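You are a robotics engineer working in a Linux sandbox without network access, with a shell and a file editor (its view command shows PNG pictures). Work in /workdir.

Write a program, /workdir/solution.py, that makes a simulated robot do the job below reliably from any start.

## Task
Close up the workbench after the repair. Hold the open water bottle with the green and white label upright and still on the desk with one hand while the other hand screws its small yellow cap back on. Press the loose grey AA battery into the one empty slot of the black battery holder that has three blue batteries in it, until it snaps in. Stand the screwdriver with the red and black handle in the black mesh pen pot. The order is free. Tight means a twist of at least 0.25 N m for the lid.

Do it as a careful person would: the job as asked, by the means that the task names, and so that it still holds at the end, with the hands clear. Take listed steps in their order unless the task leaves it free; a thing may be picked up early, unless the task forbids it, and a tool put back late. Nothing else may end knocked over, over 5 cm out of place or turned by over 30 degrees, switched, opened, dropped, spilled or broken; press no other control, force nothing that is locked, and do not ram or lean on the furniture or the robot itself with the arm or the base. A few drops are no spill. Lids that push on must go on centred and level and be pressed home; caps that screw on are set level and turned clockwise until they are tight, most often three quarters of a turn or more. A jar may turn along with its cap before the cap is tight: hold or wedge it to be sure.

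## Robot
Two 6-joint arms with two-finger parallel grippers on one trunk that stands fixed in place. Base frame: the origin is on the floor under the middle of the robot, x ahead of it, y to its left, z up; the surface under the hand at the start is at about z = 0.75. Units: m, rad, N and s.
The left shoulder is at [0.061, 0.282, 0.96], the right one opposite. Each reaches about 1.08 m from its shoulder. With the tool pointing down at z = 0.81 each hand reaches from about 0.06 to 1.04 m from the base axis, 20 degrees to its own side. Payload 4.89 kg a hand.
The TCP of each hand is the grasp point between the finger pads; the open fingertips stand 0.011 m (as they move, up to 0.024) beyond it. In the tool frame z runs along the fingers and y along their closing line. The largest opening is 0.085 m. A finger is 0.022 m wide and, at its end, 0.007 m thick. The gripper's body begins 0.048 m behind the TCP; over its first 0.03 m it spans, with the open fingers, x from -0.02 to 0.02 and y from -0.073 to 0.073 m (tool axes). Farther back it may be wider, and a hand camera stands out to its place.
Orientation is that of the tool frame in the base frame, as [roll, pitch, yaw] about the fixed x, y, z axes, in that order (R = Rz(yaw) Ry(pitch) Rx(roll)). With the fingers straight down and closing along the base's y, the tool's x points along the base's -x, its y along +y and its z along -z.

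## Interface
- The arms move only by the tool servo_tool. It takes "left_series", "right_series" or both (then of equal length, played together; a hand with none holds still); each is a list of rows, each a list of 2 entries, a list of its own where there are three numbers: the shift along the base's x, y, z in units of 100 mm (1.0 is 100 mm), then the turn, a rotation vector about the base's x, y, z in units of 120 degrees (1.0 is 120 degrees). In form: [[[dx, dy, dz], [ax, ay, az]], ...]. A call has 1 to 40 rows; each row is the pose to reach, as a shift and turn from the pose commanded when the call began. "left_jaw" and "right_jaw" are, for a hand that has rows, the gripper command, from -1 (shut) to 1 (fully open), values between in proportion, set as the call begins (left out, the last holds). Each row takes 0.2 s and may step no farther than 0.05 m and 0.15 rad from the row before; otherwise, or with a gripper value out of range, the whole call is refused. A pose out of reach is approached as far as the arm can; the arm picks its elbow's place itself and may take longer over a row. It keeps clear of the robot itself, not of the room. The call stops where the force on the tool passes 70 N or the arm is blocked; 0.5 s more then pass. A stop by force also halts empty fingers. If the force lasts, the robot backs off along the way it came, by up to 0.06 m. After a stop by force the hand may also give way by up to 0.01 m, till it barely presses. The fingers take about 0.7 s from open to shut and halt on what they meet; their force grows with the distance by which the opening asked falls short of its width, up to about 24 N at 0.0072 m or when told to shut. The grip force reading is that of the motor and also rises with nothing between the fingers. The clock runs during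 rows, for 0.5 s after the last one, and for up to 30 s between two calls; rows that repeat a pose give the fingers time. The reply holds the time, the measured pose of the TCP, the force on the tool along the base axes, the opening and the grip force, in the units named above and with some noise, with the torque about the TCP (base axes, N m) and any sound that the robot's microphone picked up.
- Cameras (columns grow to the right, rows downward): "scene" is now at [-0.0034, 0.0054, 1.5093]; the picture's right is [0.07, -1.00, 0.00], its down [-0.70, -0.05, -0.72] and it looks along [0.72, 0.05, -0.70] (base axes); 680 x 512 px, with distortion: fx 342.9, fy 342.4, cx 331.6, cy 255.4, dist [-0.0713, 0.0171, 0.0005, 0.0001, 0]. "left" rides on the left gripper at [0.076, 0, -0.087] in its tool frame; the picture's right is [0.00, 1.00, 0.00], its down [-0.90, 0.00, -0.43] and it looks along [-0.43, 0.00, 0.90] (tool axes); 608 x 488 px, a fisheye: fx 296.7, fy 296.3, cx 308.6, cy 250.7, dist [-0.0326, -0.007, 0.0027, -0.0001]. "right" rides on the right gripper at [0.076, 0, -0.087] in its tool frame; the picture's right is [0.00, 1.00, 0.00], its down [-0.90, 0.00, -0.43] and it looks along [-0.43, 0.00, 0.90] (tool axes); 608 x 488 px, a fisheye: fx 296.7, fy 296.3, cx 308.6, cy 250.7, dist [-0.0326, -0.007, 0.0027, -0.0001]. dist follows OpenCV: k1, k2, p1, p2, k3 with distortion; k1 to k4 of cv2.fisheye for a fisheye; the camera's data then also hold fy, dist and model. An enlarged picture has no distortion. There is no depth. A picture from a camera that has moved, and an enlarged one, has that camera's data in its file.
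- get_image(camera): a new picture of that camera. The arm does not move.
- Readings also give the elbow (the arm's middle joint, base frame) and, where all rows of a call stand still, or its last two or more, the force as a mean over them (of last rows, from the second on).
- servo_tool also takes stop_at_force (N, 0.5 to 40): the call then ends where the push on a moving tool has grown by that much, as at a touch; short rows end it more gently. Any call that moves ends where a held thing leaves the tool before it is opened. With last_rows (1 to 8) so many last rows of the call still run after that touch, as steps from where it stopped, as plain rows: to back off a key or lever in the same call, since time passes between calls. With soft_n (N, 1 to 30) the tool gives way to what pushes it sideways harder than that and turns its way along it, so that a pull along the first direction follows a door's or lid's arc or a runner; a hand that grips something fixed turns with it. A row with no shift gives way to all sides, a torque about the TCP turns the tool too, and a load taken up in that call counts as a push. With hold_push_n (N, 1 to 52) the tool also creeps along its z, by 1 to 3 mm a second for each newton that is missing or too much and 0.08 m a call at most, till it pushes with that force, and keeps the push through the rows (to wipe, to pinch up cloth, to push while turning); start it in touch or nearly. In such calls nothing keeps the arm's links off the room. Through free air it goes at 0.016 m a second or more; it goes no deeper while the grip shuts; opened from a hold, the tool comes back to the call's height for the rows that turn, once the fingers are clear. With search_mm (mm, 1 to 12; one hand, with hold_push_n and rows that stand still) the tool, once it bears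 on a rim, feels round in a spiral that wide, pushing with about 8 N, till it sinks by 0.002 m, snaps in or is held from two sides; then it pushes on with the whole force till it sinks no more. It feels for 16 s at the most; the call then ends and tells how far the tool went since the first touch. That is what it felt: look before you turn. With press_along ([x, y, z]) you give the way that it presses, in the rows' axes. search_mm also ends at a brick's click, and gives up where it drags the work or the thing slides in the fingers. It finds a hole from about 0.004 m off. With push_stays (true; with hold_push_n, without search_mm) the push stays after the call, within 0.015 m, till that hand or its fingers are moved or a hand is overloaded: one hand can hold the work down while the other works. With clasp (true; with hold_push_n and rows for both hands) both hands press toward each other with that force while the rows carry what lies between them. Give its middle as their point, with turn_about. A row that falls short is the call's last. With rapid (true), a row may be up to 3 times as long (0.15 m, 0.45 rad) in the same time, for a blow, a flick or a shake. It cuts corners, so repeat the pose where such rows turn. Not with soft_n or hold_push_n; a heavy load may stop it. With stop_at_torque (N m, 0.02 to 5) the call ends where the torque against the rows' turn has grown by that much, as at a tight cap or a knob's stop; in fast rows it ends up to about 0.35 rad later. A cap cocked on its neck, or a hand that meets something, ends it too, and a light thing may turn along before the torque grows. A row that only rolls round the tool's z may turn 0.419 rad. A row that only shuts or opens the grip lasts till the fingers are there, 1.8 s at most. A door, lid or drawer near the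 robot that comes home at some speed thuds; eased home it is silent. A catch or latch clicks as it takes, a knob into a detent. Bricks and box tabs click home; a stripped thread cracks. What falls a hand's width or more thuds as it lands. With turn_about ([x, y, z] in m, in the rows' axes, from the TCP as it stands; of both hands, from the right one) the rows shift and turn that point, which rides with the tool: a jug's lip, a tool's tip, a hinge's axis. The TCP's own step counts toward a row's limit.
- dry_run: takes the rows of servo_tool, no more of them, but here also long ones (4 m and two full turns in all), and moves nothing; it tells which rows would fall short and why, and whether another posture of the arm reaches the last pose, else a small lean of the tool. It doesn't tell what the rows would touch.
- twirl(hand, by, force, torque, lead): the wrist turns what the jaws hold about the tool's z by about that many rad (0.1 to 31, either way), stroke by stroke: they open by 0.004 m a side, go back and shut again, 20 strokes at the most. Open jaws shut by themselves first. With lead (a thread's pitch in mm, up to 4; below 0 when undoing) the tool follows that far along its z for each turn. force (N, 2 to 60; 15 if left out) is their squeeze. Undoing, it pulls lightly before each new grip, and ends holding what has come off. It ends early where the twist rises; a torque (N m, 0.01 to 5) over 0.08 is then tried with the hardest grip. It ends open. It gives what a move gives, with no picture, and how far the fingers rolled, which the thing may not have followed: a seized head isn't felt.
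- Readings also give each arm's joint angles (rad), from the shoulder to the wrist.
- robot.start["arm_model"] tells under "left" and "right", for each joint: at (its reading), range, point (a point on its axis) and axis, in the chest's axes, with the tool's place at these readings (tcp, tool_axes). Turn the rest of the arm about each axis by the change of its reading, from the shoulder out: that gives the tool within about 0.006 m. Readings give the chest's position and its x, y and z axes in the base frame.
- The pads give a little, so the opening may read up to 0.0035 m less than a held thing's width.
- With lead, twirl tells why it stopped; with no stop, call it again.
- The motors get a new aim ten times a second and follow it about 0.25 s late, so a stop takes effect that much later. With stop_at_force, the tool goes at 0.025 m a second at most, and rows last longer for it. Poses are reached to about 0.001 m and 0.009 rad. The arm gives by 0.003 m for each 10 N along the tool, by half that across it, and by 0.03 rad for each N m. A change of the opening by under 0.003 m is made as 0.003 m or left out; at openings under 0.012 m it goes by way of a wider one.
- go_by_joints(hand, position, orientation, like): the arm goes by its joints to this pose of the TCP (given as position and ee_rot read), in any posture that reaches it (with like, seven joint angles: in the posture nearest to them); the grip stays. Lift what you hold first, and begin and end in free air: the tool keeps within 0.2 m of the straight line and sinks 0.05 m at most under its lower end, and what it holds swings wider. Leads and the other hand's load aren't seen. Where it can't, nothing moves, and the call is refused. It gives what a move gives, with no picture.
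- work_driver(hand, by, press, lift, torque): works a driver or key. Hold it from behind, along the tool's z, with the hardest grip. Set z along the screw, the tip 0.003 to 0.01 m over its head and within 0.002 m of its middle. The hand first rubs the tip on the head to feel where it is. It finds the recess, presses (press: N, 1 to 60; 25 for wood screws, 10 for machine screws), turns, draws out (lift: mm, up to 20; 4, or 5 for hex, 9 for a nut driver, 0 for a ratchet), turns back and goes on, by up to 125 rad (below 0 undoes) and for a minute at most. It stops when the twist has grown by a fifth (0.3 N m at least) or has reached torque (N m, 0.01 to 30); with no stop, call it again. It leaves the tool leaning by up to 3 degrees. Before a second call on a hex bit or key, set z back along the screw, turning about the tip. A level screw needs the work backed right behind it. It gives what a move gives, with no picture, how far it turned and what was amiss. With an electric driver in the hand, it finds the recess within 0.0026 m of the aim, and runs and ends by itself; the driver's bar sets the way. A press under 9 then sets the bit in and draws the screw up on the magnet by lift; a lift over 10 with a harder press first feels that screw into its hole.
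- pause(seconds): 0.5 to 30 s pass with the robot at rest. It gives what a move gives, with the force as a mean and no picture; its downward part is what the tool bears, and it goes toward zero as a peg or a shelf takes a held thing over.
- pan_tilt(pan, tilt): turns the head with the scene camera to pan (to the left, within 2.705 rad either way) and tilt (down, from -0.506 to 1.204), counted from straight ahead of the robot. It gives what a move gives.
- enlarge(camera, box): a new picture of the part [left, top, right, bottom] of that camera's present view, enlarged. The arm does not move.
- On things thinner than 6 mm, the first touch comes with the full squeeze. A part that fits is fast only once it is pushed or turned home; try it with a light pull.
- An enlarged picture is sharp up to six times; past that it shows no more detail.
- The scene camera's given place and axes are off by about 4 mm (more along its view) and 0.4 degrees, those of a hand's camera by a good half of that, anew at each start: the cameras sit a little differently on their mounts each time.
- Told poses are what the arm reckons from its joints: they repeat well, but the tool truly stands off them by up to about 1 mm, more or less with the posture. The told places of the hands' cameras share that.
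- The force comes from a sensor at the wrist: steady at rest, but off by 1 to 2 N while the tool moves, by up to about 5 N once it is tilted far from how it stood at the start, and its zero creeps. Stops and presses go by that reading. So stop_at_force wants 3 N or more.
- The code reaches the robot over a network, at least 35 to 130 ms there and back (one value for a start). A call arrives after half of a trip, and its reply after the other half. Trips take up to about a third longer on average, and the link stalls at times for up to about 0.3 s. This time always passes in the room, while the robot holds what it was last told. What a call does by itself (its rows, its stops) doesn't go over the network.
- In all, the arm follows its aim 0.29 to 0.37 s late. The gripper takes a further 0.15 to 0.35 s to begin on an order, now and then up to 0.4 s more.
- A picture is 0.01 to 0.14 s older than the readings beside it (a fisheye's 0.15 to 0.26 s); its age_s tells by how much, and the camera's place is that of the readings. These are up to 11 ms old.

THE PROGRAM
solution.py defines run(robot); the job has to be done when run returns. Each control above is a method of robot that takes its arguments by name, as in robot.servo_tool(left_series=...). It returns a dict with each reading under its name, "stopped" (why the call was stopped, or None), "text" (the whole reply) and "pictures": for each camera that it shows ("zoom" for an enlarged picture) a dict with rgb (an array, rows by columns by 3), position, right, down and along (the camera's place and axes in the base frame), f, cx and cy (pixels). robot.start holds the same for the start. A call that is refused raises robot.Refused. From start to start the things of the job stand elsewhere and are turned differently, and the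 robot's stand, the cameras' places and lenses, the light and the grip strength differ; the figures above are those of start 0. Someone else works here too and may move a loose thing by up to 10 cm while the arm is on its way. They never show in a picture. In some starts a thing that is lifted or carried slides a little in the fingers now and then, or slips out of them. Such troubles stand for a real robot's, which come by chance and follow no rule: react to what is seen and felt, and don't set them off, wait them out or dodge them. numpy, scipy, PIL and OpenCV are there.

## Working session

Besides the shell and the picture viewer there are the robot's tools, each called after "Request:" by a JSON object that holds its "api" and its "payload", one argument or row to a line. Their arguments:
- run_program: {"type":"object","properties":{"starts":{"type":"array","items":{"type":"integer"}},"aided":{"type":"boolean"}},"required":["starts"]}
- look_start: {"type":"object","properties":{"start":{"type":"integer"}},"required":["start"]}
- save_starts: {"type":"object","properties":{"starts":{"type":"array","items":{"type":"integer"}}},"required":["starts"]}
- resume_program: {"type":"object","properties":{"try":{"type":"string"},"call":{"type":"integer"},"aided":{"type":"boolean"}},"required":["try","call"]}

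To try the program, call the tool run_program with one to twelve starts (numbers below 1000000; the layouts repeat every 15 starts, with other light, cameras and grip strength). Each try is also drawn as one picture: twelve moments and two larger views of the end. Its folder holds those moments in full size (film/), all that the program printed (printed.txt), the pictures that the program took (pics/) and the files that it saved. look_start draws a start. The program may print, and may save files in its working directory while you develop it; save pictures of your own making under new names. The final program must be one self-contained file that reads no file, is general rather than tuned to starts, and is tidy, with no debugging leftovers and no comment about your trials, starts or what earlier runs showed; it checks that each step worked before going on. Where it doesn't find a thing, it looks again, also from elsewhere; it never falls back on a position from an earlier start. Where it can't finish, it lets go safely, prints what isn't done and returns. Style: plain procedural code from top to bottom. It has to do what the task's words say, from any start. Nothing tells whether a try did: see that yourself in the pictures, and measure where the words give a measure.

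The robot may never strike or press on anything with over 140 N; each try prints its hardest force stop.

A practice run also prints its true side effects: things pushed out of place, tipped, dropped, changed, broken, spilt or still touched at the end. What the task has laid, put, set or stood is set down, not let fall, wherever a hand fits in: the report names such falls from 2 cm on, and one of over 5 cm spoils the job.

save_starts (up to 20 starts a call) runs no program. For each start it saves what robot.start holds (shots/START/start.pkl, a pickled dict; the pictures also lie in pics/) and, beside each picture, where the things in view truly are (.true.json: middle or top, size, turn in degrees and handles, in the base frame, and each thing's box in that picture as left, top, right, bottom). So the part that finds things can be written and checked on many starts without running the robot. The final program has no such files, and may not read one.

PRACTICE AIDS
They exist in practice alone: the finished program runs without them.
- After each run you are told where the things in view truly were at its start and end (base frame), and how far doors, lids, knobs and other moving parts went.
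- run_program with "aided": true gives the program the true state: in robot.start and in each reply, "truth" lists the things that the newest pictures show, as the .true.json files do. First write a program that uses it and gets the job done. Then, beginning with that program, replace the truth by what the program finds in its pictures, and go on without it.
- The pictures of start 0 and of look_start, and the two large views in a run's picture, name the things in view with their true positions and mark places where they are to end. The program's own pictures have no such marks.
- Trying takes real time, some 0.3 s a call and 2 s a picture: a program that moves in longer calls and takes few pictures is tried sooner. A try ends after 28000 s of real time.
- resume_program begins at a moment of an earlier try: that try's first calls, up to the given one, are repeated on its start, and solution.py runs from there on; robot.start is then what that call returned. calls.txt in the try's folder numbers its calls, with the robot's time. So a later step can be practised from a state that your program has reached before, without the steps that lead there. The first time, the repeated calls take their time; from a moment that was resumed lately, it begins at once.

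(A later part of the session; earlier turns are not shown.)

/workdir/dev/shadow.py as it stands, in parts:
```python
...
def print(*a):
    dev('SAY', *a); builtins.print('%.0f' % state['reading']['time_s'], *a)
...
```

```bash
cd /workdir && sed -n 760,1110p solution.py
```

```text
    spokes = np.sin(angles) * across + np.cos(angles) * np.cross(across, outward)
    circles = np.array([radius * spokes for radius in (0.0042, 0.0063, 0.0082)])
    light = np.log(cv2.GaussianBlur(view["rgb"][..., 0].astype(np.float32), (0, 0), 0.7) + 6)
    contrasts = []
    for out, aside in np.mgrid[-0.003:0.0031:0.00015, -0.002:0.0021:0.0003].reshape(2, -1).T:
        metal, rim, beside = sample(view, light, end + out * outward + aside * across + circles)
        contrasts.append(np.percentile(np.nan_to_num(np.minimum(metal, beside) - rim), 30))
    return max(contrasts)


# ---------------------------------------------------------------- looking round the desk

ANY_SIDE = np.radians(np.arange(0, 360, 20))
LOOK_HEIGHT = 0.36


def look_down(hand, spot, sides=ANY_SIDE):
    """Hold the hand high over a spot, or as near as it can, its camera toward one of these bearings; take a picture."""
    facing, options = pose(hand)[1][:, 0], []
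    for aside in (0.0, 0.06, 0.12, 0.18):
        p = in_reach(hand, spot + vec(0, aside * SIDE[hand], 0), LOOK_HEIGHT)
        for frame in map(tool_frame, sides):
            options.append((wrist_cost(hand, p, frame) + 0.002 * (1 - facing @ frame[:, 0]) + 0.3 * aside, [(p, frame)]))
    _, room, poses = choose(hand, options, FULL_OPENING, surroundings(hand))
    require(room > 0, f"the {hand} hand cannot get over the desk there")
    travel(hand, *poses[0])
    return hand_view(hand, at_height(spot, 0.0), 0.27)


def tour(x, ys, swings=(0.0,)):
    """Wide pictures from a row of places, each taken by the hand on that side; yields each with its place."""
    for hand in HANDS:
        mine = [y for y in ys if (y > np.mean(ys)) == (hand == "left")]
        for index, y in enumerate(sorted(mine, key=lambda y: -y * SIDE[hand])):
            swing = swings[index % len(swings)] * SIDE[hand]
            yield look_down(hand, vec(x, y, 0), [np.pi + swing]), vec(x, y, 0)
        go_home(hand)


def map_desk(views):
    """From the bare wood: where the clutter begins, how far the free strip runs and where things can be laid."""
    grid = desk_grid()
    seen = np.sum([np.isfinite(sample(view, np.float32(view["rgb"][..., 1]), grid)) for view in views], axis=0)
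    wood = np.sum([np.linalg.norm(grain_hues(view) - WOOD, axis=2) < 0.1 for view in views], axis=0) / np.maximum(seen, 1)
    share = wood.sum(axis=0) / np.maximum((seen > 0).sum(axis=0), 250)
    fullest = np.convolve(share, np.ones(51), "same").argmax()
    require(share[fullest] > 0.3, "the desk was not found")
    bare = share > 0.45 * np.median(share[max(fullest - 25, 0):fullest + 26])
    front, end = fullest - np.argmin(bare[fullest::-1]), fullest + np.argmin(bare[fullest:]) - 2
    rows = np.flatnonzero(wood[:, front:end].mean(axis=1) > 0.4)
    require(len(rows) > 150 and end - front > 60, "the desk has no free stretch")
    state.update(back=grid[0, end, 0], strip=(grid[rows[0], 0, 1] + 0.14, grid[rows[-1], 0, 1] - 0.07),
                 bare=grid[rows[0] + 30:rows[-1] - 30:17, front + 30:end - 25:15].reshape(-1, 3))


def best_finds(looks, names, reach=0.27):
    """Note the surest find of each thing in these views; gives the names of those not found."""
    sureness = dict.fromkeys(names, 1.0)
    for view, spot in looks:
        for name in names:
            if sureness[name] < 1.7:
                sure, thing = detect(view, name, spot, reach)
                if sure > sureness[name]:
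                    sureness[name], things[name] = sure, thing
    return [name for name in names if sureness[name] == 1.0]


def strip_tour(depth, swings):
    return list(tour(state["back"] - depth, np.linspace(*state["strip"], 6), swings))


def search_further(names):
    """Look for things that the first tour missed: with the head, then along the strip's front and back."""
    if names:
        spots = [vec(state["back"] - 0.17, y, state["desk"]) for y in np.linspace(*state["strip"], 4)]
        views = [head_view(spot, 0.22) for spot in spots]
        balance(views)
        names = best_finds(zip(views, spots), names)
    for depth, swings in ((0.24, (0.7, -0.7)), (0.04, (-0.7, 0.7))):
        if names:
            names = best_finds(strip_tour(depth, swings), names)
    for name in names:
        print(f"The {name} was not found.")


def survey():
    """Learn the cameras' casts and mounts, the desk's free strip and the places of the loose things."""
    first = [view for view, _ in tour(0.44, (0.40, 0.13, -0.13, -0.40))]
    for hand in HANDS:
        balance([view for view in first if view["camera"] == hand])
    map_desk(first)
    looks = strip_tour(0.15, (0.0, 1.2, -1.2))
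    for hand in HANDS:
        mine = [(view, spot) for view, spot in looks if view["camera"] == hand]
        views = [view for view in first if view["camera"] == hand] + [view for view, _ in mine]
        state["mount"][hand] = fit_mount(views, np.mean([spot for _, spot in mine], axis=0))
    looks = [(mounted(view, state["mount"][view["camera"]]), spot) for view, spot in looks]
    search_further(best_finds(looks, loose))


def find_holder():
    """Go over the clutter, row by row, till the holder shows."""
    for depth, swing in ((0.2, 0.0), (0.05, 0.6), (0.22, -0.6)):
        for look in tour(state["back"] + depth, (0.36, 0.12, -0.12, -0.36), (swing,)):
            if not best_finds([look], ["holder"]):
                return go_home(look[0]["camera"])
    require(False, "the battery holder was not found")


def glance(view, name):
    """Bring a thing's place up to date if this wide picture shows it, there or moved; tells if it does."""
    for reach in (0.08 if name == "screwdriver" else 0.01, 0.14):  # both ends of its handle have to compete
        sure, thing = detect(view, name, things[name]["at"], reach)
        if sure > 1:
            things[name] = thing
            return True
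    return False


def sight(hand, name):
    """Place a thing exactly, from where the hand is; tells if it was seen."""
    for wide_first in (False, True):
        if wide_first and not glance(hand_view(hand, things[name]["at"], 0.16), name):
            return False
        at, look = things[name]["at"], look_of(name, things[name]["axis"])
        sure, thing = detect(hand_view(hand, at, SPAN[look] + 0.02), name, at, 0.008, look)
        if sure > 0.7:
            things[name] = thing
            return True
    return False


def shows_hollow(hand):
    """Whether the cap, lying flat under the hand, has its open side up."""
    at = things["cap"]["at"]
    return matches(hand_view(hand, at, 0.04), "hollow", at, 0.005, 0.0004, [0.0])[0][0] > LEAST_FIT["hollow"]


def has_moved(hand, name, by=0.008):
    """Whether a thing shows somewhere else than where it was last placed."""
    was = things[name]
    if sight(hand, name) and level_distance(was["at"], things[name]["at"]) > by:
        return True
    things[name] = was
    return False


def overlook(hand, name, sides=ANY_SIDE):
    """Go high over a thing, and bring its place and those of its neighbours up to date."""
    require(name in things, f"the {name} was not found")
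    for _ in range(3):
        spot = things[name]["at"]
        view = look_down(hand, spot, sides)
        for other in things:
            if other != name and other in loose and level_distance(things[other]["at"], spot) < 0.3:
                glance(view, other)
        require(glance(view, name) or sight(hand, name), f"the {name} is no longer there")
        if level_distance(things[name]["at"], spot) < 0.04:
            break


def watch(hand, name, busy=()):
    """Bring a hand to where its camera sees a thing, out of the way of the other arm's coming (busy) poses."""
    target, other, around = things[name]["at"], OTHER[hand], surroundings(hand)
    screen = np.vstack([around["other"]] + [body_balls(other, *place, FULL_OPENING) for place in busy])
    _, coming = route(other, pose(other), (busy or [pose(other)])[-1], FULL_OPENING, surroundings(other, alone=True), 0.05)
    around["other"] = np.vstack([screen] + [body_balls(other, *place, FULL_OPENING) for place in (coming or [])[::2]])
    options = []
    for side, way, distance in np.mgrid[2.1:4.3:1.05, 0:6.2:np.pi / 6, 0.06:0.37:0.06].reshape(3, -1).T:
        p, frame = at_height(target + distance * heading(way), LOOK_HEIGHT), tool_frame(side)
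        eye = p + frame @ LENS_PLACE
        across, down, along = (target - eye) @ frame @ LENS_AXES
        if abs(across) < along and abs(down) < 0.8 * along:
            line = np.c_[np.linspace(eye, target, 20), np.linspace(0, 0.045, 20)][3:-2]
            own = np.vstack([hand_balls(p, frame, reading(hand, "opening")), load_balls(hand, p, frame)])
            hidden = max(-gap_between(line, np.vstack([screen, own])), -gap_to_posts(line, posts([name])), 0)
            options.append((wrist_cost(hand, p, frame) + 0.03 * level_distance(eye, target) + 0.6 * hidden, [(p, frame)]))
    _, room, poses = choose(hand, options, FULL_OPENING, around)
    require(room > 0, f"the {hand} hand has no place to watch the {name} from")
    travel(hand, *poses[0])


# ---------------------------------------------------------------- taking, carrying and putting down

WIDTH = {"cap": 2 * CAP_RADIUS, "battery": 2 * CELL_RADIUS, "screwdriver": 0.021}


def in_fingers(p, frame, thing):
    """A thing's middle and axis in the tool's frame, once the fingers have centred it."""
    between = vec(1, 0, 1)
    return {"at": frame.T @ (thing["at"] - p) * between, "axis": unit(frame.T @ thing["axis"] * between)}


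def carried(hand):
    """The middle and axis of what a hand carries, in the base frame."""
    p, frame = pose(hand)
    return {"at": p + frame @ held[hand]["at"], "axis": frame @ held[hand]["axis"]}


def pose_for(thing, at, axis, closing):
    """The tool's pose that brings a thing in the fingers to a place and axis, the fingers closing along a line."""
    closing, y = unit(closing - axis * (axis @ closing)), vec(0, 1, 0)
    frame = (np.column_stack([axis, closing, np.cross(axis, closing)])
             @ np.array([thing["axis"], y, np.cross(thing["axis"], y)]))
    return at - frame @ thing["at"], frame


def level_pose(thing, at, axis):
    """The same for a long thing that is to lie level, with the fingers pointing down."""
    return min((pose_for(thing, at, axis, sign * np.cross(UP, axis)) for sign in (1, -1)), key=lambda place: place[1][2, 2])


def tip_height(p, frame, opening):
    """How high the lowest corner of the fingertips is over the desk."""
    corner = 0.011 * abs(frame[2, 0]) + (opening / 2 + 0.007) * abs(frame[2, 1])
    return p[2] + finger_reach(opening) * frame[2, 2] - corner - state["desk"]


def tips(hand):
    return tip_height(*pose(hand), reading(hand, "opening"))


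def holds(hand, name):
    return abs(reading(hand, "opening") - WIDTH[name]) < 0.005 and reading(hand, "grip_force") > 8


def close_view(hand, name, thing):
    p, frame = pose(hand)
    middle = thing["at"] + np.mean(WATCHED[name][:2]) * thing["axis"]
    return in_tool(hand_view(hand, p + frame @ middle, 0.04), p, frame)


def grip(hand, name, thing):
    """Shut the fingers on a thing and note how it looks between them."""
    set_jaw(hand, 0.0)
    require(holds(hand, name), f"the fingers missed the {name}")
    first = in_fingers(*pose(hand), thing)
    held[hand] = dict(first, name=name, first=first, view=close_view(hand, name, first))
    things.pop(name, None)


def follow(hand):
    """Make sure that a hand still has its thing, and measure how far that has slid since it was gripped."""
    name, first = held[hand]["name"], held[hand]["first"]
    require(holds(hand, name), f"the {name} slipped out")
    slide, agreement = slide_between(held[hand]["view"], close_view(hand, name, first), name, first)
    require(agreement > 0.2, f"the {name} has shifted too far in the fingers")
    held[hand].update(at=slid(first["at"], slide), axis=turn(vec(0, 1, 0), slide[2]) @ first["axis"])


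def let_go(hand, play_room):
    """Open the fingers, first barely so that the thing settles between them."""
    width = WIDTH[held.pop(hand)["name"]]
    set_jaw(hand, width + 0.004)
    set_jaw(hand, width + play_room)


def grasp_ways(name, axis):
    """Ways to come at a thing that lies with this axis: the camera's side, lean, roll and cost."""
    if name == "cap" and axis[2] < 0.5:  # only a steep lean lets the hand roll it over by a quarter turn
        sides = ANY_SIDE if axis[2] < -0.5 else [bearing(-axis), bearing(axis)]
        return [(side, lean, 0.0, 0.04 * (lean != 50 or heading(side) @ axis > 0.5))
                for side in sides for lean in (50, 0, 25, -20, 35)]
    if name == "cap":
        return [(side, lean, 0.0, 0.0005 * abs(lean)) for side in ANY_SIDE for lean in (0, 10, -10, 20, -20, 30)]
    if name == "battery":
        ways = [(bearing(sign * axis), lean, 0.008 * (sign > 0 or lean > 0) + 0.0003 * abs(lean))
                for sign in (-1, 1) for lean in (0, -12, 12, 30, 40, 50, 60)]
        return [(side, lean, roll, cost + 0.2 * abs(roll)) for side, lean, cost in ways for roll in (0.0, 0.15, -0.15)]
    ways = [(bearing(axis), lean, 0.0004 * abs(40 - lean)) for lean in (40, 50, 30, 15, 0)]
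    ways += [(bearing(-axis), lean, 0.0004 * (45 + lean)) for lean in (-25, -15, 0)]
    ways += [(bearing(-axis), lean, 0.1) for lean in (25, 45)]  # these serve only to lay it somewhere freer
    return [(side, lean, roll, cost + 0.08 * abs(roll)) for side, lean, cost in ways for roll in (0, 0.2, -0.2, 0.35, -0.35)]


def grasp_poses(name, thing, side, lean, roll):
    """The pose that takes a thing with the fingertips just off the desk, two that lead in, and one well above."""
    frame = turn(heading(side), roll) @ tool_frame(side, np.radians(lean))
    point = thing["at"] - 0.050 * thing["axis"] * (name == "screwdriver")
    if name == "cap":
        point = point + frame[:, 0] * frame[2, 0] * (0.008 if abs(thing["axis"][2]) > 0.5 else -0.008)
    p = point - frame[:, 2] * (0.0025 + tip_height(point, frame, WIDTH[name]) / frame[2, 2])
    return [(p - frame[:, 2] * back + UP * up, frame) for back, up in ((0, 0), (0.04, 0), (0.08, 0), (0.04, 0.14))]


def plan_grasp(hand, name):
    """The best grasp; for a thing that lies right at the clutter, one that reaches as little over its edge as it can."""
    around, options = surroundings(hand, ignore=[name]), []
    for *way, cost in grasp_ways(name, things[name]["axis"]):
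        poses = grasp_poses(name, things[name], *way)
        options.append((cost + wrist_cost(hand, *poses[0]), poses))
    for beyond in (0.05, 0.085, 0.13):
        around["back"] = max(state["back"], things[name]["at"][0] + beyond)
        worth, room, poses = choose(hand, options, WIDTH[name] + 0.02, around)
        if room > 0:
            break
    return worth - (around["back"] - state["back"]), room, poses


def come_down(hand, name, poses):
    """Go to where a grasp begins; if it reaches over the clutter's edge, then from above and by feel."""
    if clearance(hand, *poses[0], reading(hand, "opening"), surroundings(hand, ignore=[name])) > 0:
        return travel(hand, *poses[2])
    travel(hand, at_height(poses[2][0], CLUTTER_HEIGHT + 0.05), poses[2][1])
    for p, _ in (poses[2], poses[1]):
        require(not feel_towards(hand, p, force=5.0, step=0.005), f"the hand met something over the {name}")


def pick_up(hand, name):
    """Take a thing off the desk, looking at it again on the way down, and lift it a little."""
    require(not held, "the hands are not free")
    set_jaw(hand, WIDTH[name] + 0.02)
    overlook(hand, name)
    if look_of(name, things[name]["axis"]) == "cap":
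        things[name]["axis"] = -UP if shows_hollow(hand) else UP
    _, room, poses = plan_grasp(hand, name)
    require(room > 0, f"there is no room to take the {name}")
    come_down(hand, name, poses)
    planned, wanted = things[name]["at"], in_fingers(*poses[0], things[name])
    for back in (0.025, 0.015):
        require(sight(hand, name) and level_distance(things[name]["at"], planned) < 0.012, f"the {name} has moved")
        p, frame = pose_for(wanted, things[name]["at"], things[name]["axis"], poses[0][1][:, 1])
        settle(hand, p - back * frame[:, 2], frame)
    if feel_towards(hand, p, force=6.0, step=0.005):
        require(np.linalg.norm(pose(hand)[0] - p) < 0.005, f"the fingers met something beside the {name}")
        withdraw(hand, 0.002)
    grip(hand, name, things[name])
    move(hand, pose(hand)[0] + 0.025 * UP, step=0.008)
    follow(hand)


def plan_rest(hand):
    """The best way to lay what a hand carries on open desk, so that it can well be taken again; the cap top up."""
    name, here, closing = held[hand]["name"], carried(hand)["at"], pose(hand)[1][:, 1]
    around, options = surroundings(hand), []
    spots = [spot for spot in state["bare"] if gap_to_posts(np.array([[*spot, 0.0]]), around["posts"]) > 0.05]
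    for spot in spots:
        for way in map(heading, np.radians(np.arange(0, 360, 45))):
            for axis in (UP, way, -UP) if name == "cap" else (way,):
                at = at_height(spot, MIDDLE_HEIGHT[look_of(name, axis)])
                p, frame = level_pose(held[hand], at, way) if axis is way else pose_for(held[hand], at, axis, way)
                if frame[2, 2] < -0.3:
                    grasp = min(grasp_ways(name, axis), key=lambda grasp: grasp[3] - 0.001 * heading(grasp[0]) @ way)
                    again = grasp_poses(name, {"at": at, "axis": axis}, *grasp[:3])
                    poses = [(p, frame), *again, (p - 0.05 * frame[:, 2], frame), (p + 0.17 * UP, frame)]
                    cost = 0.02 * (1 - axis[2]) + 0.05 * level_distance(spot, here) - 0.001 * frame[:, 1] @ closing
                    options.append((cost + wrist_cost(hand, p, frame), poses))
    return choose(hand, options, WIDTH[name] + 0.02, around)


def put_down(hand):
```

```bash
cd /workdir && sed -n 1110,1500p solution.py
```

```text
def put_down(hand):
    name = held[hand]["name"]
    _, room, poses = plan_rest(hand)
    require(room > 0, f"there is no room to put the {name} down")
    p, frame = poses[0]
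    travel(hand, p + 0.04 * UP, frame)
    touched = feel_towards(hand, p - 0.015 * UP)
    laid = carried(hand)
    if not touched or pose(hand)[0][2] - p[2] > 0.012:
        state["bare"] = [spot for spot in state["bare"] if level_distance(spot, laid["at"]) > 0.1]
        require(False, "the desk was not felt where it should be")
    axis = np.round(laid["axis"][2]) * UP if abs(laid["axis"][2]) > 0.7 else heading(bearing(laid["axis"]))
    things[name] = {"at": at_height(laid["at"], MIDDLE_HEIGHT[look_of(name, axis)]), "axis": axis}
    let_go(hand, 0.016)
    withdraw(hand, 0.05)


def touch_top(hand, spot, height, frame):
    """Come down with the fingers shut on a top that should be about this high; gives its height."""
    set_jaw(hand, 0.0)
    p = at_height(spot, height + finger_reach(0.0))
    settle(hand, p + 0.012 * UP, frame)
    feel_towards(hand, p - 0.012 * UP, step=0.001)
    return tips(hand)


# ---------------------------------------------------------------- the bottle's cap

LOOSE_CAP_TOP = BOTTLE_HEIGHT + CAP_HEIGHT / 2
TIGHT = 0.34  # N m at the wrist: the twist asked for, and a margin


def take_cap(hand):
    """Take the cap top up; one that lies otherwise is first rolled over on the desk, a quarter turn at a time."""
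    for _ in range(6):
        pick_up(hand, "cap")
        if carried(hand)["axis"][2] > 0.9:
            return
        put_down(hand)
    require(False, "the cap would not lie top up")


def plan_hold(hand):
    """The best way to take the bottle from the side, under the hand that will turn the cap."""
    bottle, options = things["bottle"]["at"], []
    turning = [body_balls(OTHER[hand], at_height(bottle, BOTTLE_HEIGHT + 0.015), tool_frame(side), 0.04)
               for side in np.radians(np.arange(0, 360, 45))]
    turning = np.vstack([balls[4:23] for balls in turning] + [turning[0]])
    for side in np.radians(np.arange(0, 360, 10)):
        for dip in np.radians([14, 21, 28]):
            for camera_up in (False, True):
                frame = tool_frame(side, np.pi / 2 - dip) * (1 if camera_up else vec(-1, -1, 1))
                p = at_height(bottle, 0.11) - 0.003 * heading(side)
                poses = [(p - back * heading(side), frame) for back in (0.0, 0.04, 0.075)]
                poses.append((poses[-1][0] + 0.12 * UP, frame))
                gap = gap_between(body_balls(hand, p, frame, FULL_OPENING), turning)
                if gap > 0.004:
                    cost = wrist_cost(hand, p, frame) + 0.005 * dip * (1 + camera_up) + max(0.025 - gap, 0)
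                    options.append((cost, poses))
    return choose(hand, options, FULL_OPENING, surroundings(hand, ignore=["bottle", "cap"], alone=True))


def plan_turning(hand, alone=False):
    """The best way for a hand to stand upright over the bottle."""
    options = []
    for frame in map(tool_frame, ANY_SIDE):
        poses = [(at_height(things["bottle"]["at"], BOTTLE_HEIGHT + up), frame) for up in (0.02, 0.085)]
        options.append((wrist_cost(hand, *poses[0]), poses))
    return choose(hand, options, WIDTH["cap"] + 0.016, surroundings(hand, ["bottle"], alone))


def hold_bottle(hand):
    """Close a hand round the bottle while the other hand's camera watches that it stays where it was."""
    require(sight(OTHER[hand], "bottle"), "the bottle is no longer there")
    _, room, poses = plan_hold(hand)
    require(room > 0, "there is no room to hold the bottle")
    watch(OTHER[hand], "bottle", poses)
    set_jaw(hand, FULL_OPENING)
    for place in (poses[3], poses[2]):
        travel(hand, *place)
        require(not has_moved(OTHER[hand], "bottle"), "the bottle has moved")
    state["steady"] = hand
    require(not feel_towards(hand, poses[0][0], step=0.005), "the hand met something beside the bottle")
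    settle(hand, *poses[0])
    set_jaw(hand, 2 * BOTTLE_RADIUS + 0.003)
    require(set_jaw(hand, 2 * BOTTLE_RADIUS - 0.011) > 2 * BOTTLE_RADIUS - 0.008, "the fingers missed the bottle")


def let_go_of_bottle():
    hand, state["steady"] = state["steady"], None
    set_jaw(hand, max(2 * BOTTLE_RADIUS + 0.003, reading(hand, "opening")))
    set_jaw(hand, FULL_OPENING)
    p, frame = pose(hand)
    move(hand, p - 0.075 * heading(bearing(frame[:, 2])), step=0.01)


def over_neck(hand):
    """Bring the hand upright over the held bottle and place the neck exactly."""
    _, room, poses = plan_turning(hand)
    require(room > 0, "there is no room over the bottle")
    travel(hand, *poses[1])
    require(sight(hand, "bottle"), "the bottle's neck was not seen")
    return at_height(things["bottle"]["at"], BOTTLE_HEIGHT), poses[1][1]


def set_cap_on(hand):
    """Set the cap level on the neck, feeling round for it if it comes down on the rim."""
    for _ in range(3):
        neck, upright = over_neck(hand)
        for up in (0.025, 0.012):
            follow(hand)
            p, frame = pose_for(held[hand], neck, UP, upright[:, 1])
            settle(hand, p + up * UP, frame)
        require(feel_towards(hand, p - 0.007 * UP, step=0.001), "the bottle's neck was not felt")
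        if carried(hand)["at"][2] - neck[2] > 0.003:
            hold_still(hand, hold_push_n=6, search_mm=5, press_along=[0, 0, -1])
        if carried(hand)["at"][2] - neck[2] < 0.003:
            let_go(hand, 0.012)
            loose.remove("cap")
            move(hand, pose(hand)[0] + 0.035 * UP)
            return neck, upright
        move(hand, pose(hand)[0] + 0.03 * UP, step=0.008)
    require(False, "the cap would not sit on the neck")


def straddle_cap(hand, neck):
    """From a touch on the cap's top, open the fingers and lower them to its sides."""
    frame = tool_frame(bearing(pose(hand)[1][:, 0]))
    top = tips(hand)
    move(hand, pose(hand)[0] + 0.004 * UP)
    set_jaw(hand, WIDTH["cap"] + 0.012)
    settle(hand, at_height(neck, top - 0.0105 + finger_reach(WIDTH["cap"])), frame)


def tighten(hand):
    """Turn the cap on by small steps till the wrist feels that it is tight; tells if it got there."""
    rest = reading(hand, "torque")[2]
    set_jaw(hand, 0.0)
    for _ in range(30):
        if reading(hand, "torque")[2] - rest >= TIGHT:
            return True
        p, frame = pose(hand)
        play(hand, [(p, turn(UP, -0.012) @ frame)] * 3)
    return False


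def screw_cap_down(hand, neck, frame):
    """Screw the cap tight and check that it went down the thread; one that did not is taken off again."""
    before = touch_top(hand, neck, LOOSE_CAP_TOP, frame)
    if before < LOOSE_CAP_TOP - 0.008:
        loose.append("cap")
        require(False, "the cap is not on the bottle")
    straddle_cap(hand, neck)
    for _ in range(3):
        command("twirl", hand=hand, by=7.0, force=12, torque=0.08, lead=3.0)
        tight = tighten(hand)
        set_jaw(hand, WIDTH["cap"] + 0.012)
        if tight:
            break
    withdraw(hand, 0.025)
    after = touch_top(hand, neck, LOOSE_CAP_TOP, tool_frame(bearing(pose(hand)[1][:, 0])))
    if tight and (before - after > 0.0015 or after < LOOSE_CAP_TOP - 0.002):
        return withdraw(hand, 0.05)
    straddle_cap(hand, neck)
    command("twirl", hand=hand, by=-9.0, force=20, lead=-3.0)
    grip(hand, "cap", {"at": pose(hand)[0] - (finger_reach(WIDTH["cap"]) - 0.004) * UP, "axis": UP})
    if feel_towards(hand, pose(hand)[0] + 0.02 * UP, force=6.0):
        let_go(hand, 0.012)
    else:
        loose.append("cap")
    require(False, "the cap did not screw down")


def cap_bottle():
    require("bottle" in things, "the bottle was not found")
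    worth = {hand: min(plan_hold(hand)[0], plan_turning(OTHER[hand], alone=True)[0]) for hand in HANDS}
    steady = "left" if worth["left"] > worth["right"] - 0.008 else "right"
    hand = OTHER[steady]
    if "cap" in loose:
        take_cap(hand)
    overlook(hand, "bottle")
    hold_bottle(steady)
    screw_cap_down(hand, *(set_cap_on(hand) if "cap" in loose else over_neck(hand)))


# ---------------------------------------------------------------- the battery

CELL_TOP = 0.019  # where the fingertips meet the batteries that are home in the holder


def take_battery(hand):
    """Take the battery with the fingers upright and its minus end toward the camera; else lay it down to try anew."""
    other_end = 1.0
    for _ in range(4):
        pick_up(hand, "battery")
        upright = pose(hand)[1][2, 0] < 0.1
        if upright:
            battery = carried(hand)
            near = np.sign(held[hand]["axis"][0])
            end = battery["at"] + near * battery["axis"] * CELL_LENGTH / 2
            rim = rim_darkness(hand_view(hand, end, 0.02), end, near * battery["axis"])
            minus = rim > min(0.25, other_end + 0.08)
            for record in (held[hand], held[hand]["first"]):
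                record["axis"] = record["axis"] * (-near if minus else near)
            if minus:
                return
            other_end = rim
        put_down(hand)
    require(False, "the battery's ends could not be told apart")


def lay_in_slot(hand):
    """Lower the battery into the slot, shifting it lengthwise if it comes down on an end wall."""
    overlook(hand, "holder", [bearing(-things["holder"]["axis"])])
    for shift in (0.0, 0.0025, -0.0025, 0.0):
        follow(hand)
        slot = things["holder"]
        move(hand, *level_pose(held[hand], at_height(slot["at"], 0.07) + 0.035 * slot["axis"], slot["axis"]))
        require(sight(hand, "holder") and level_distance(things["holder"]["at"], slot["at"]) < 0.012,
                "the holder has moved")
        slot = things["holder"]
        for height in (0.045, 0.034):
            follow(hand)
            p, frame = level_pose(held[hand], at_height(slot["at"], height) + shift * slot["axis"], slot["axis"])
            settle(hand, p, frame)
        require(feel_towards(hand, p - 0.022 * UP, step=0.001), "the holder was not felt")
        if min(tips(hand) - CELL_TOP, carried(hand)["at"][2] - state["desk"] - 0.0235) < 0.0018:
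            break
    move(hand, pose(hand)[0] + 0.001 * UP)
    let_go(hand, 0.008)
    loose.remove("battery")
    move(hand, pose(hand)[0] + 0.03 * UP)


def press_home(hand):
    """Press the battery till it snaps in; one that lies askew is taken out again."""
    slot = things["holder"]
    frame = tool_frame(bearing(-slot["axis"]))
    top = touch_top(hand, slot["at"], CELL_TOP + 0.005, frame)
    for force in (16, 26, 36):
        if CELL_TOP + 0.002 < top < CELL_TOP + 0.008:
            hold_still(hand, 10, hold_push_n=force)
            top = tips(hand)
    withdraw(hand, 0.03)
    if abs(top - CELL_TOP) <= 0.002:
        return
    loose.append("battery")
    require(top > CELL_TOP, "the battery is not in the slot")
    set_jaw(hand, WIDTH["battery"] + 0.016)
    feel_towards(hand, at_height(slot["at"], CELL_TOP + finger_reach(WIDTH["battery"])), step=0.001)
    withdraw(hand, 0.0015)
    grip(hand, "battery", {"at": at_height(slot["at"], top - CELL_RADIUS), "axis": slot["axis"]})
    require(False, "the battery lay askew in the slot")


def fit_battery():
    if "holder" not in things:
        find_holder()
    hand = "left" if things["holder"]["at"][1] > 0 else "right"
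    if "battery" in loose:
        take_battery(hand)
        lay_in_slot(hand)
    else:
        look_down(hand, things["holder"]["at"], [bearing(-things["holder"]["axis"])])
    press_home(hand)


# ---------------------------------------------------------------- the screwdriver


def plan_pot(hand, thing):
    """The best way to lower a screwdriver, held like this, tip first and leaning a little into the pot."""
    floor, options = at_height(things["pot"]["at"], 0.004), []
    rim = np.array([[floor[0], floor[1], POT_RADIUS, POT_HEIGHT]])
    for side in np.radians(np.arange(0, 360, 45)):
        axis = -(UP * np.cos(0.22) + heading(side) * np.sin(0.22))
        for closing in map(heading, ANY_SIDE):
            p, frame = pose_for(thing, floor - axis * DRIVER_LENGTH / 2, axis, closing)
            poses = [(p + shift, frame) for shift in (0, -0.015 * UP, 0.06 * UP, -0.05 * frame[:, 2], 0.125 * UP)]
            if gap_to_posts(hand_balls(p, frame, 0.045), rim) > 0.004:
                options.append((wrist_cost(hand, p, frame) + 0.01 * (1 + frame[2, 2]), poses))
    return choose(hand, options, 0.045, surroundings(hand, ignore=["screwdriver", "pot"]))


def screwdriver_worth(hand):
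    """How well a hand could both take the screwdriver and stand it in the pot; taking it counts for more."""
    worth, _, poses = plan_grasp(hand, "screwdriver")
    return min(worth, max(plan_pot(hand, in_fingers(*poses[0], things["screwdriver"]))[0], -0.5))


def red_over_pot(hand):
    """Whether the hand's camera sees the screwdriver's red handle over the pot's rim."""
    middle = at_height(things["pot"]["at"], POT_HEIGHT)
    view = hand_view(hand, middle, 0.07)
    red = [level_map(view, colours(view)["red"], middle, 55, 0.001, height) for height in np.arange(0.085, 0.125, 0.004)]
    return np.nan_to_num(red).max() > 0.5


def stand_screwdriver():
    require("screwdriver" in things and "pot" in things, "the screwdriver or the pot was not found")
    hand = "left" if screwdriver_worth("left") > screwdriver_worth("right") + 0.005 else "right"
    pick_up(hand, "screwdriver")
    watch(hand, "pot")
    require(sight(hand, "pot"), "the pot is no longer there")
    follow(hand)
    _, room, poses = plan_pot(hand, held[hand])
    require(room > 0, "there is no room at the pot")
    watch(OTHER[hand], "pot", poses)
    travel(hand, *poses[-1])
    p, frame = poses[0]
    middle, axis = p + frame @ held[hand]["at"], frame @ held[hand]["axis"]
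    follow(hand)
    p, frame = pose_for(held[hand], middle, axis, frame[:, 1])
    settle(hand, p + 0.12 * UP, frame)
    require(not has_moved(OTHER[hand], "pot"), "the pot has moved")
    touched = feel_towards(hand, p - 0.015 * UP, step=0.005)
    require(touched and pose(hand)[0][2] - p[2] < 0.012, "the screwdriver did not reach the pot's floor")
    require(not has_moved(OTHER[hand], "pot", by=0.02), "the pot has moved")
    let_go(hand, 0.025)
    state["potted"] = True
    withdraw(hand, 0.06)
    require(red_over_pot(hand) or red_over_pot(OTHER[hand]), "the screwdriver was not seen in the pot")
    loose.remove("screwdriver")


# ---------------------------------------------------------------- the whole job


def clear_hand(hand):
    """Let go of the bottle or put down what the hand still carries, and take the hand out of the way."""
    if hand == state["steady"]:
        let_go_of_bottle()
        return go_home(hand)
    if hand in held and not holds(hand, held[hand]["name"]):
        del held[hand]
    if hand not in held and reading(hand, "opening") > 0.003 and reading(hand, "grip_force") > 8:
        set_jaw(hand, reading(hand, "opening") + 0.012)
    p, frame = pose(hand)
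    if p[2] < state["desk"] + 0.26 and frame[2, 2] < -0.1:
        from_wrist = 0.242 * frame[:, 2] * vec(1, 1, 0)
        move(hand, in_reach(hand, p - from_wrist, 0.28) + from_wrist, step=0.015)
    if hand in held:
        put_down(hand)
    go_home(hand)


def clear_hands():
    """Clear both hands, the one at the bottle last, and each once more if it was hindered."""
    waiting = sorted(HANDS, key=lambda hand: hand == state["steady"])
    for hand in waiting * 2:
        try:
            if hand in waiting:
                clear_hand(hand)
                waiting.remove(hand)
        except (RuntimeError, state["robot"].Refused) as trouble:
            print(f"While clearing the hands: {trouble}.")


def run(robot):
    state.update(robot=robot, reading=robot.start, desk=0.75, back=0.45, steady=None, potted=False,
                 barred={hand: [] for hand in HANDS}, mount={hand: np.zeros(6) for hand in HANDS},
                 cast={camera: np.zeros(2) for camera in HANDS + ("scene",)})
    things.clear()
    held.clear()
    loose[:] = ["bottle", "pot", "cap", "battery", "screwdriver"]
    jobs = [("find the things", survey), ("cap the bottle", cap_bottle), ("fit the battery", fit_battery),
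            ("stand the screwdriver in the pot", stand_screwdriver)]
    tries, upset = dict.fromkeys([words for words, _ in jobs], 0), False
    clear_hands()
    while jobs and tries[jobs[0][0]] < 5:
        words, job = jobs.pop(0)
        tries[words] += 1
        try:
            if upset and job is not survey:
                search_further(best_finds(strip_tour(0.15, (0.0,)), loose))
            job()
            upset = False
        except (RuntimeError, robot.Refused) as trouble:
            print(f"Could not yet {words}: {trouble}.")
            jobs.insert(0 if job is survey else len(jobs), (words, job))
            upset = True
        clear_hands()
    for words, _ in jobs:
        print(f"Not done: {words}.")
```

```bash
cd /workdir && python - <<'E'
import ast,re,collections
src=open('solution.py').read()
t=ast.parse(src)
names=collections.Counter(n.id for n in ast.walk(t) if isinstance(n,ast.Name) and isinstance(n.ctx,ast.Load))
defs=[n.name for n in t.body if isinstance(n,ast.FunctionDef)]
consts=[]
for n in t.body:
    if isinstance(n,ast.Assign):
        for tg in n.targets:
            consts+= [x.id for x in ast.walk(tg) if isinstance(x,ast.Name)]
print('unused', [d for d in defs+consts if names[d]==0])
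for f in ast.walk(t):
    if isinstance(f,ast.FunctionDef):
        st={x.id for x in ast.walk(f) if isinstance(x,ast.Name) and isinstance(x.ctx,ast.Store)}|{a.arg for a in f.args.args}
        ld={x.id for x in ast.walk(f) if isinstance(x,ast.Name) and isinstance(x.ctx,ast.Load)}
        u=st-ld-{'_'}
        if u: print(f.name,u)
for i,l in enumerate(src.splitlines(),1):
    if len(l)>120: print(i,len(l))
E
```

```text
unused ['run', 'HOLDER_HEIGHT', 'SLOT_PITCH']
matches {'fit'}
658 121
782 121
803 122
925 123
936 122
969 124
1032 125
1046 121
1404 121
```

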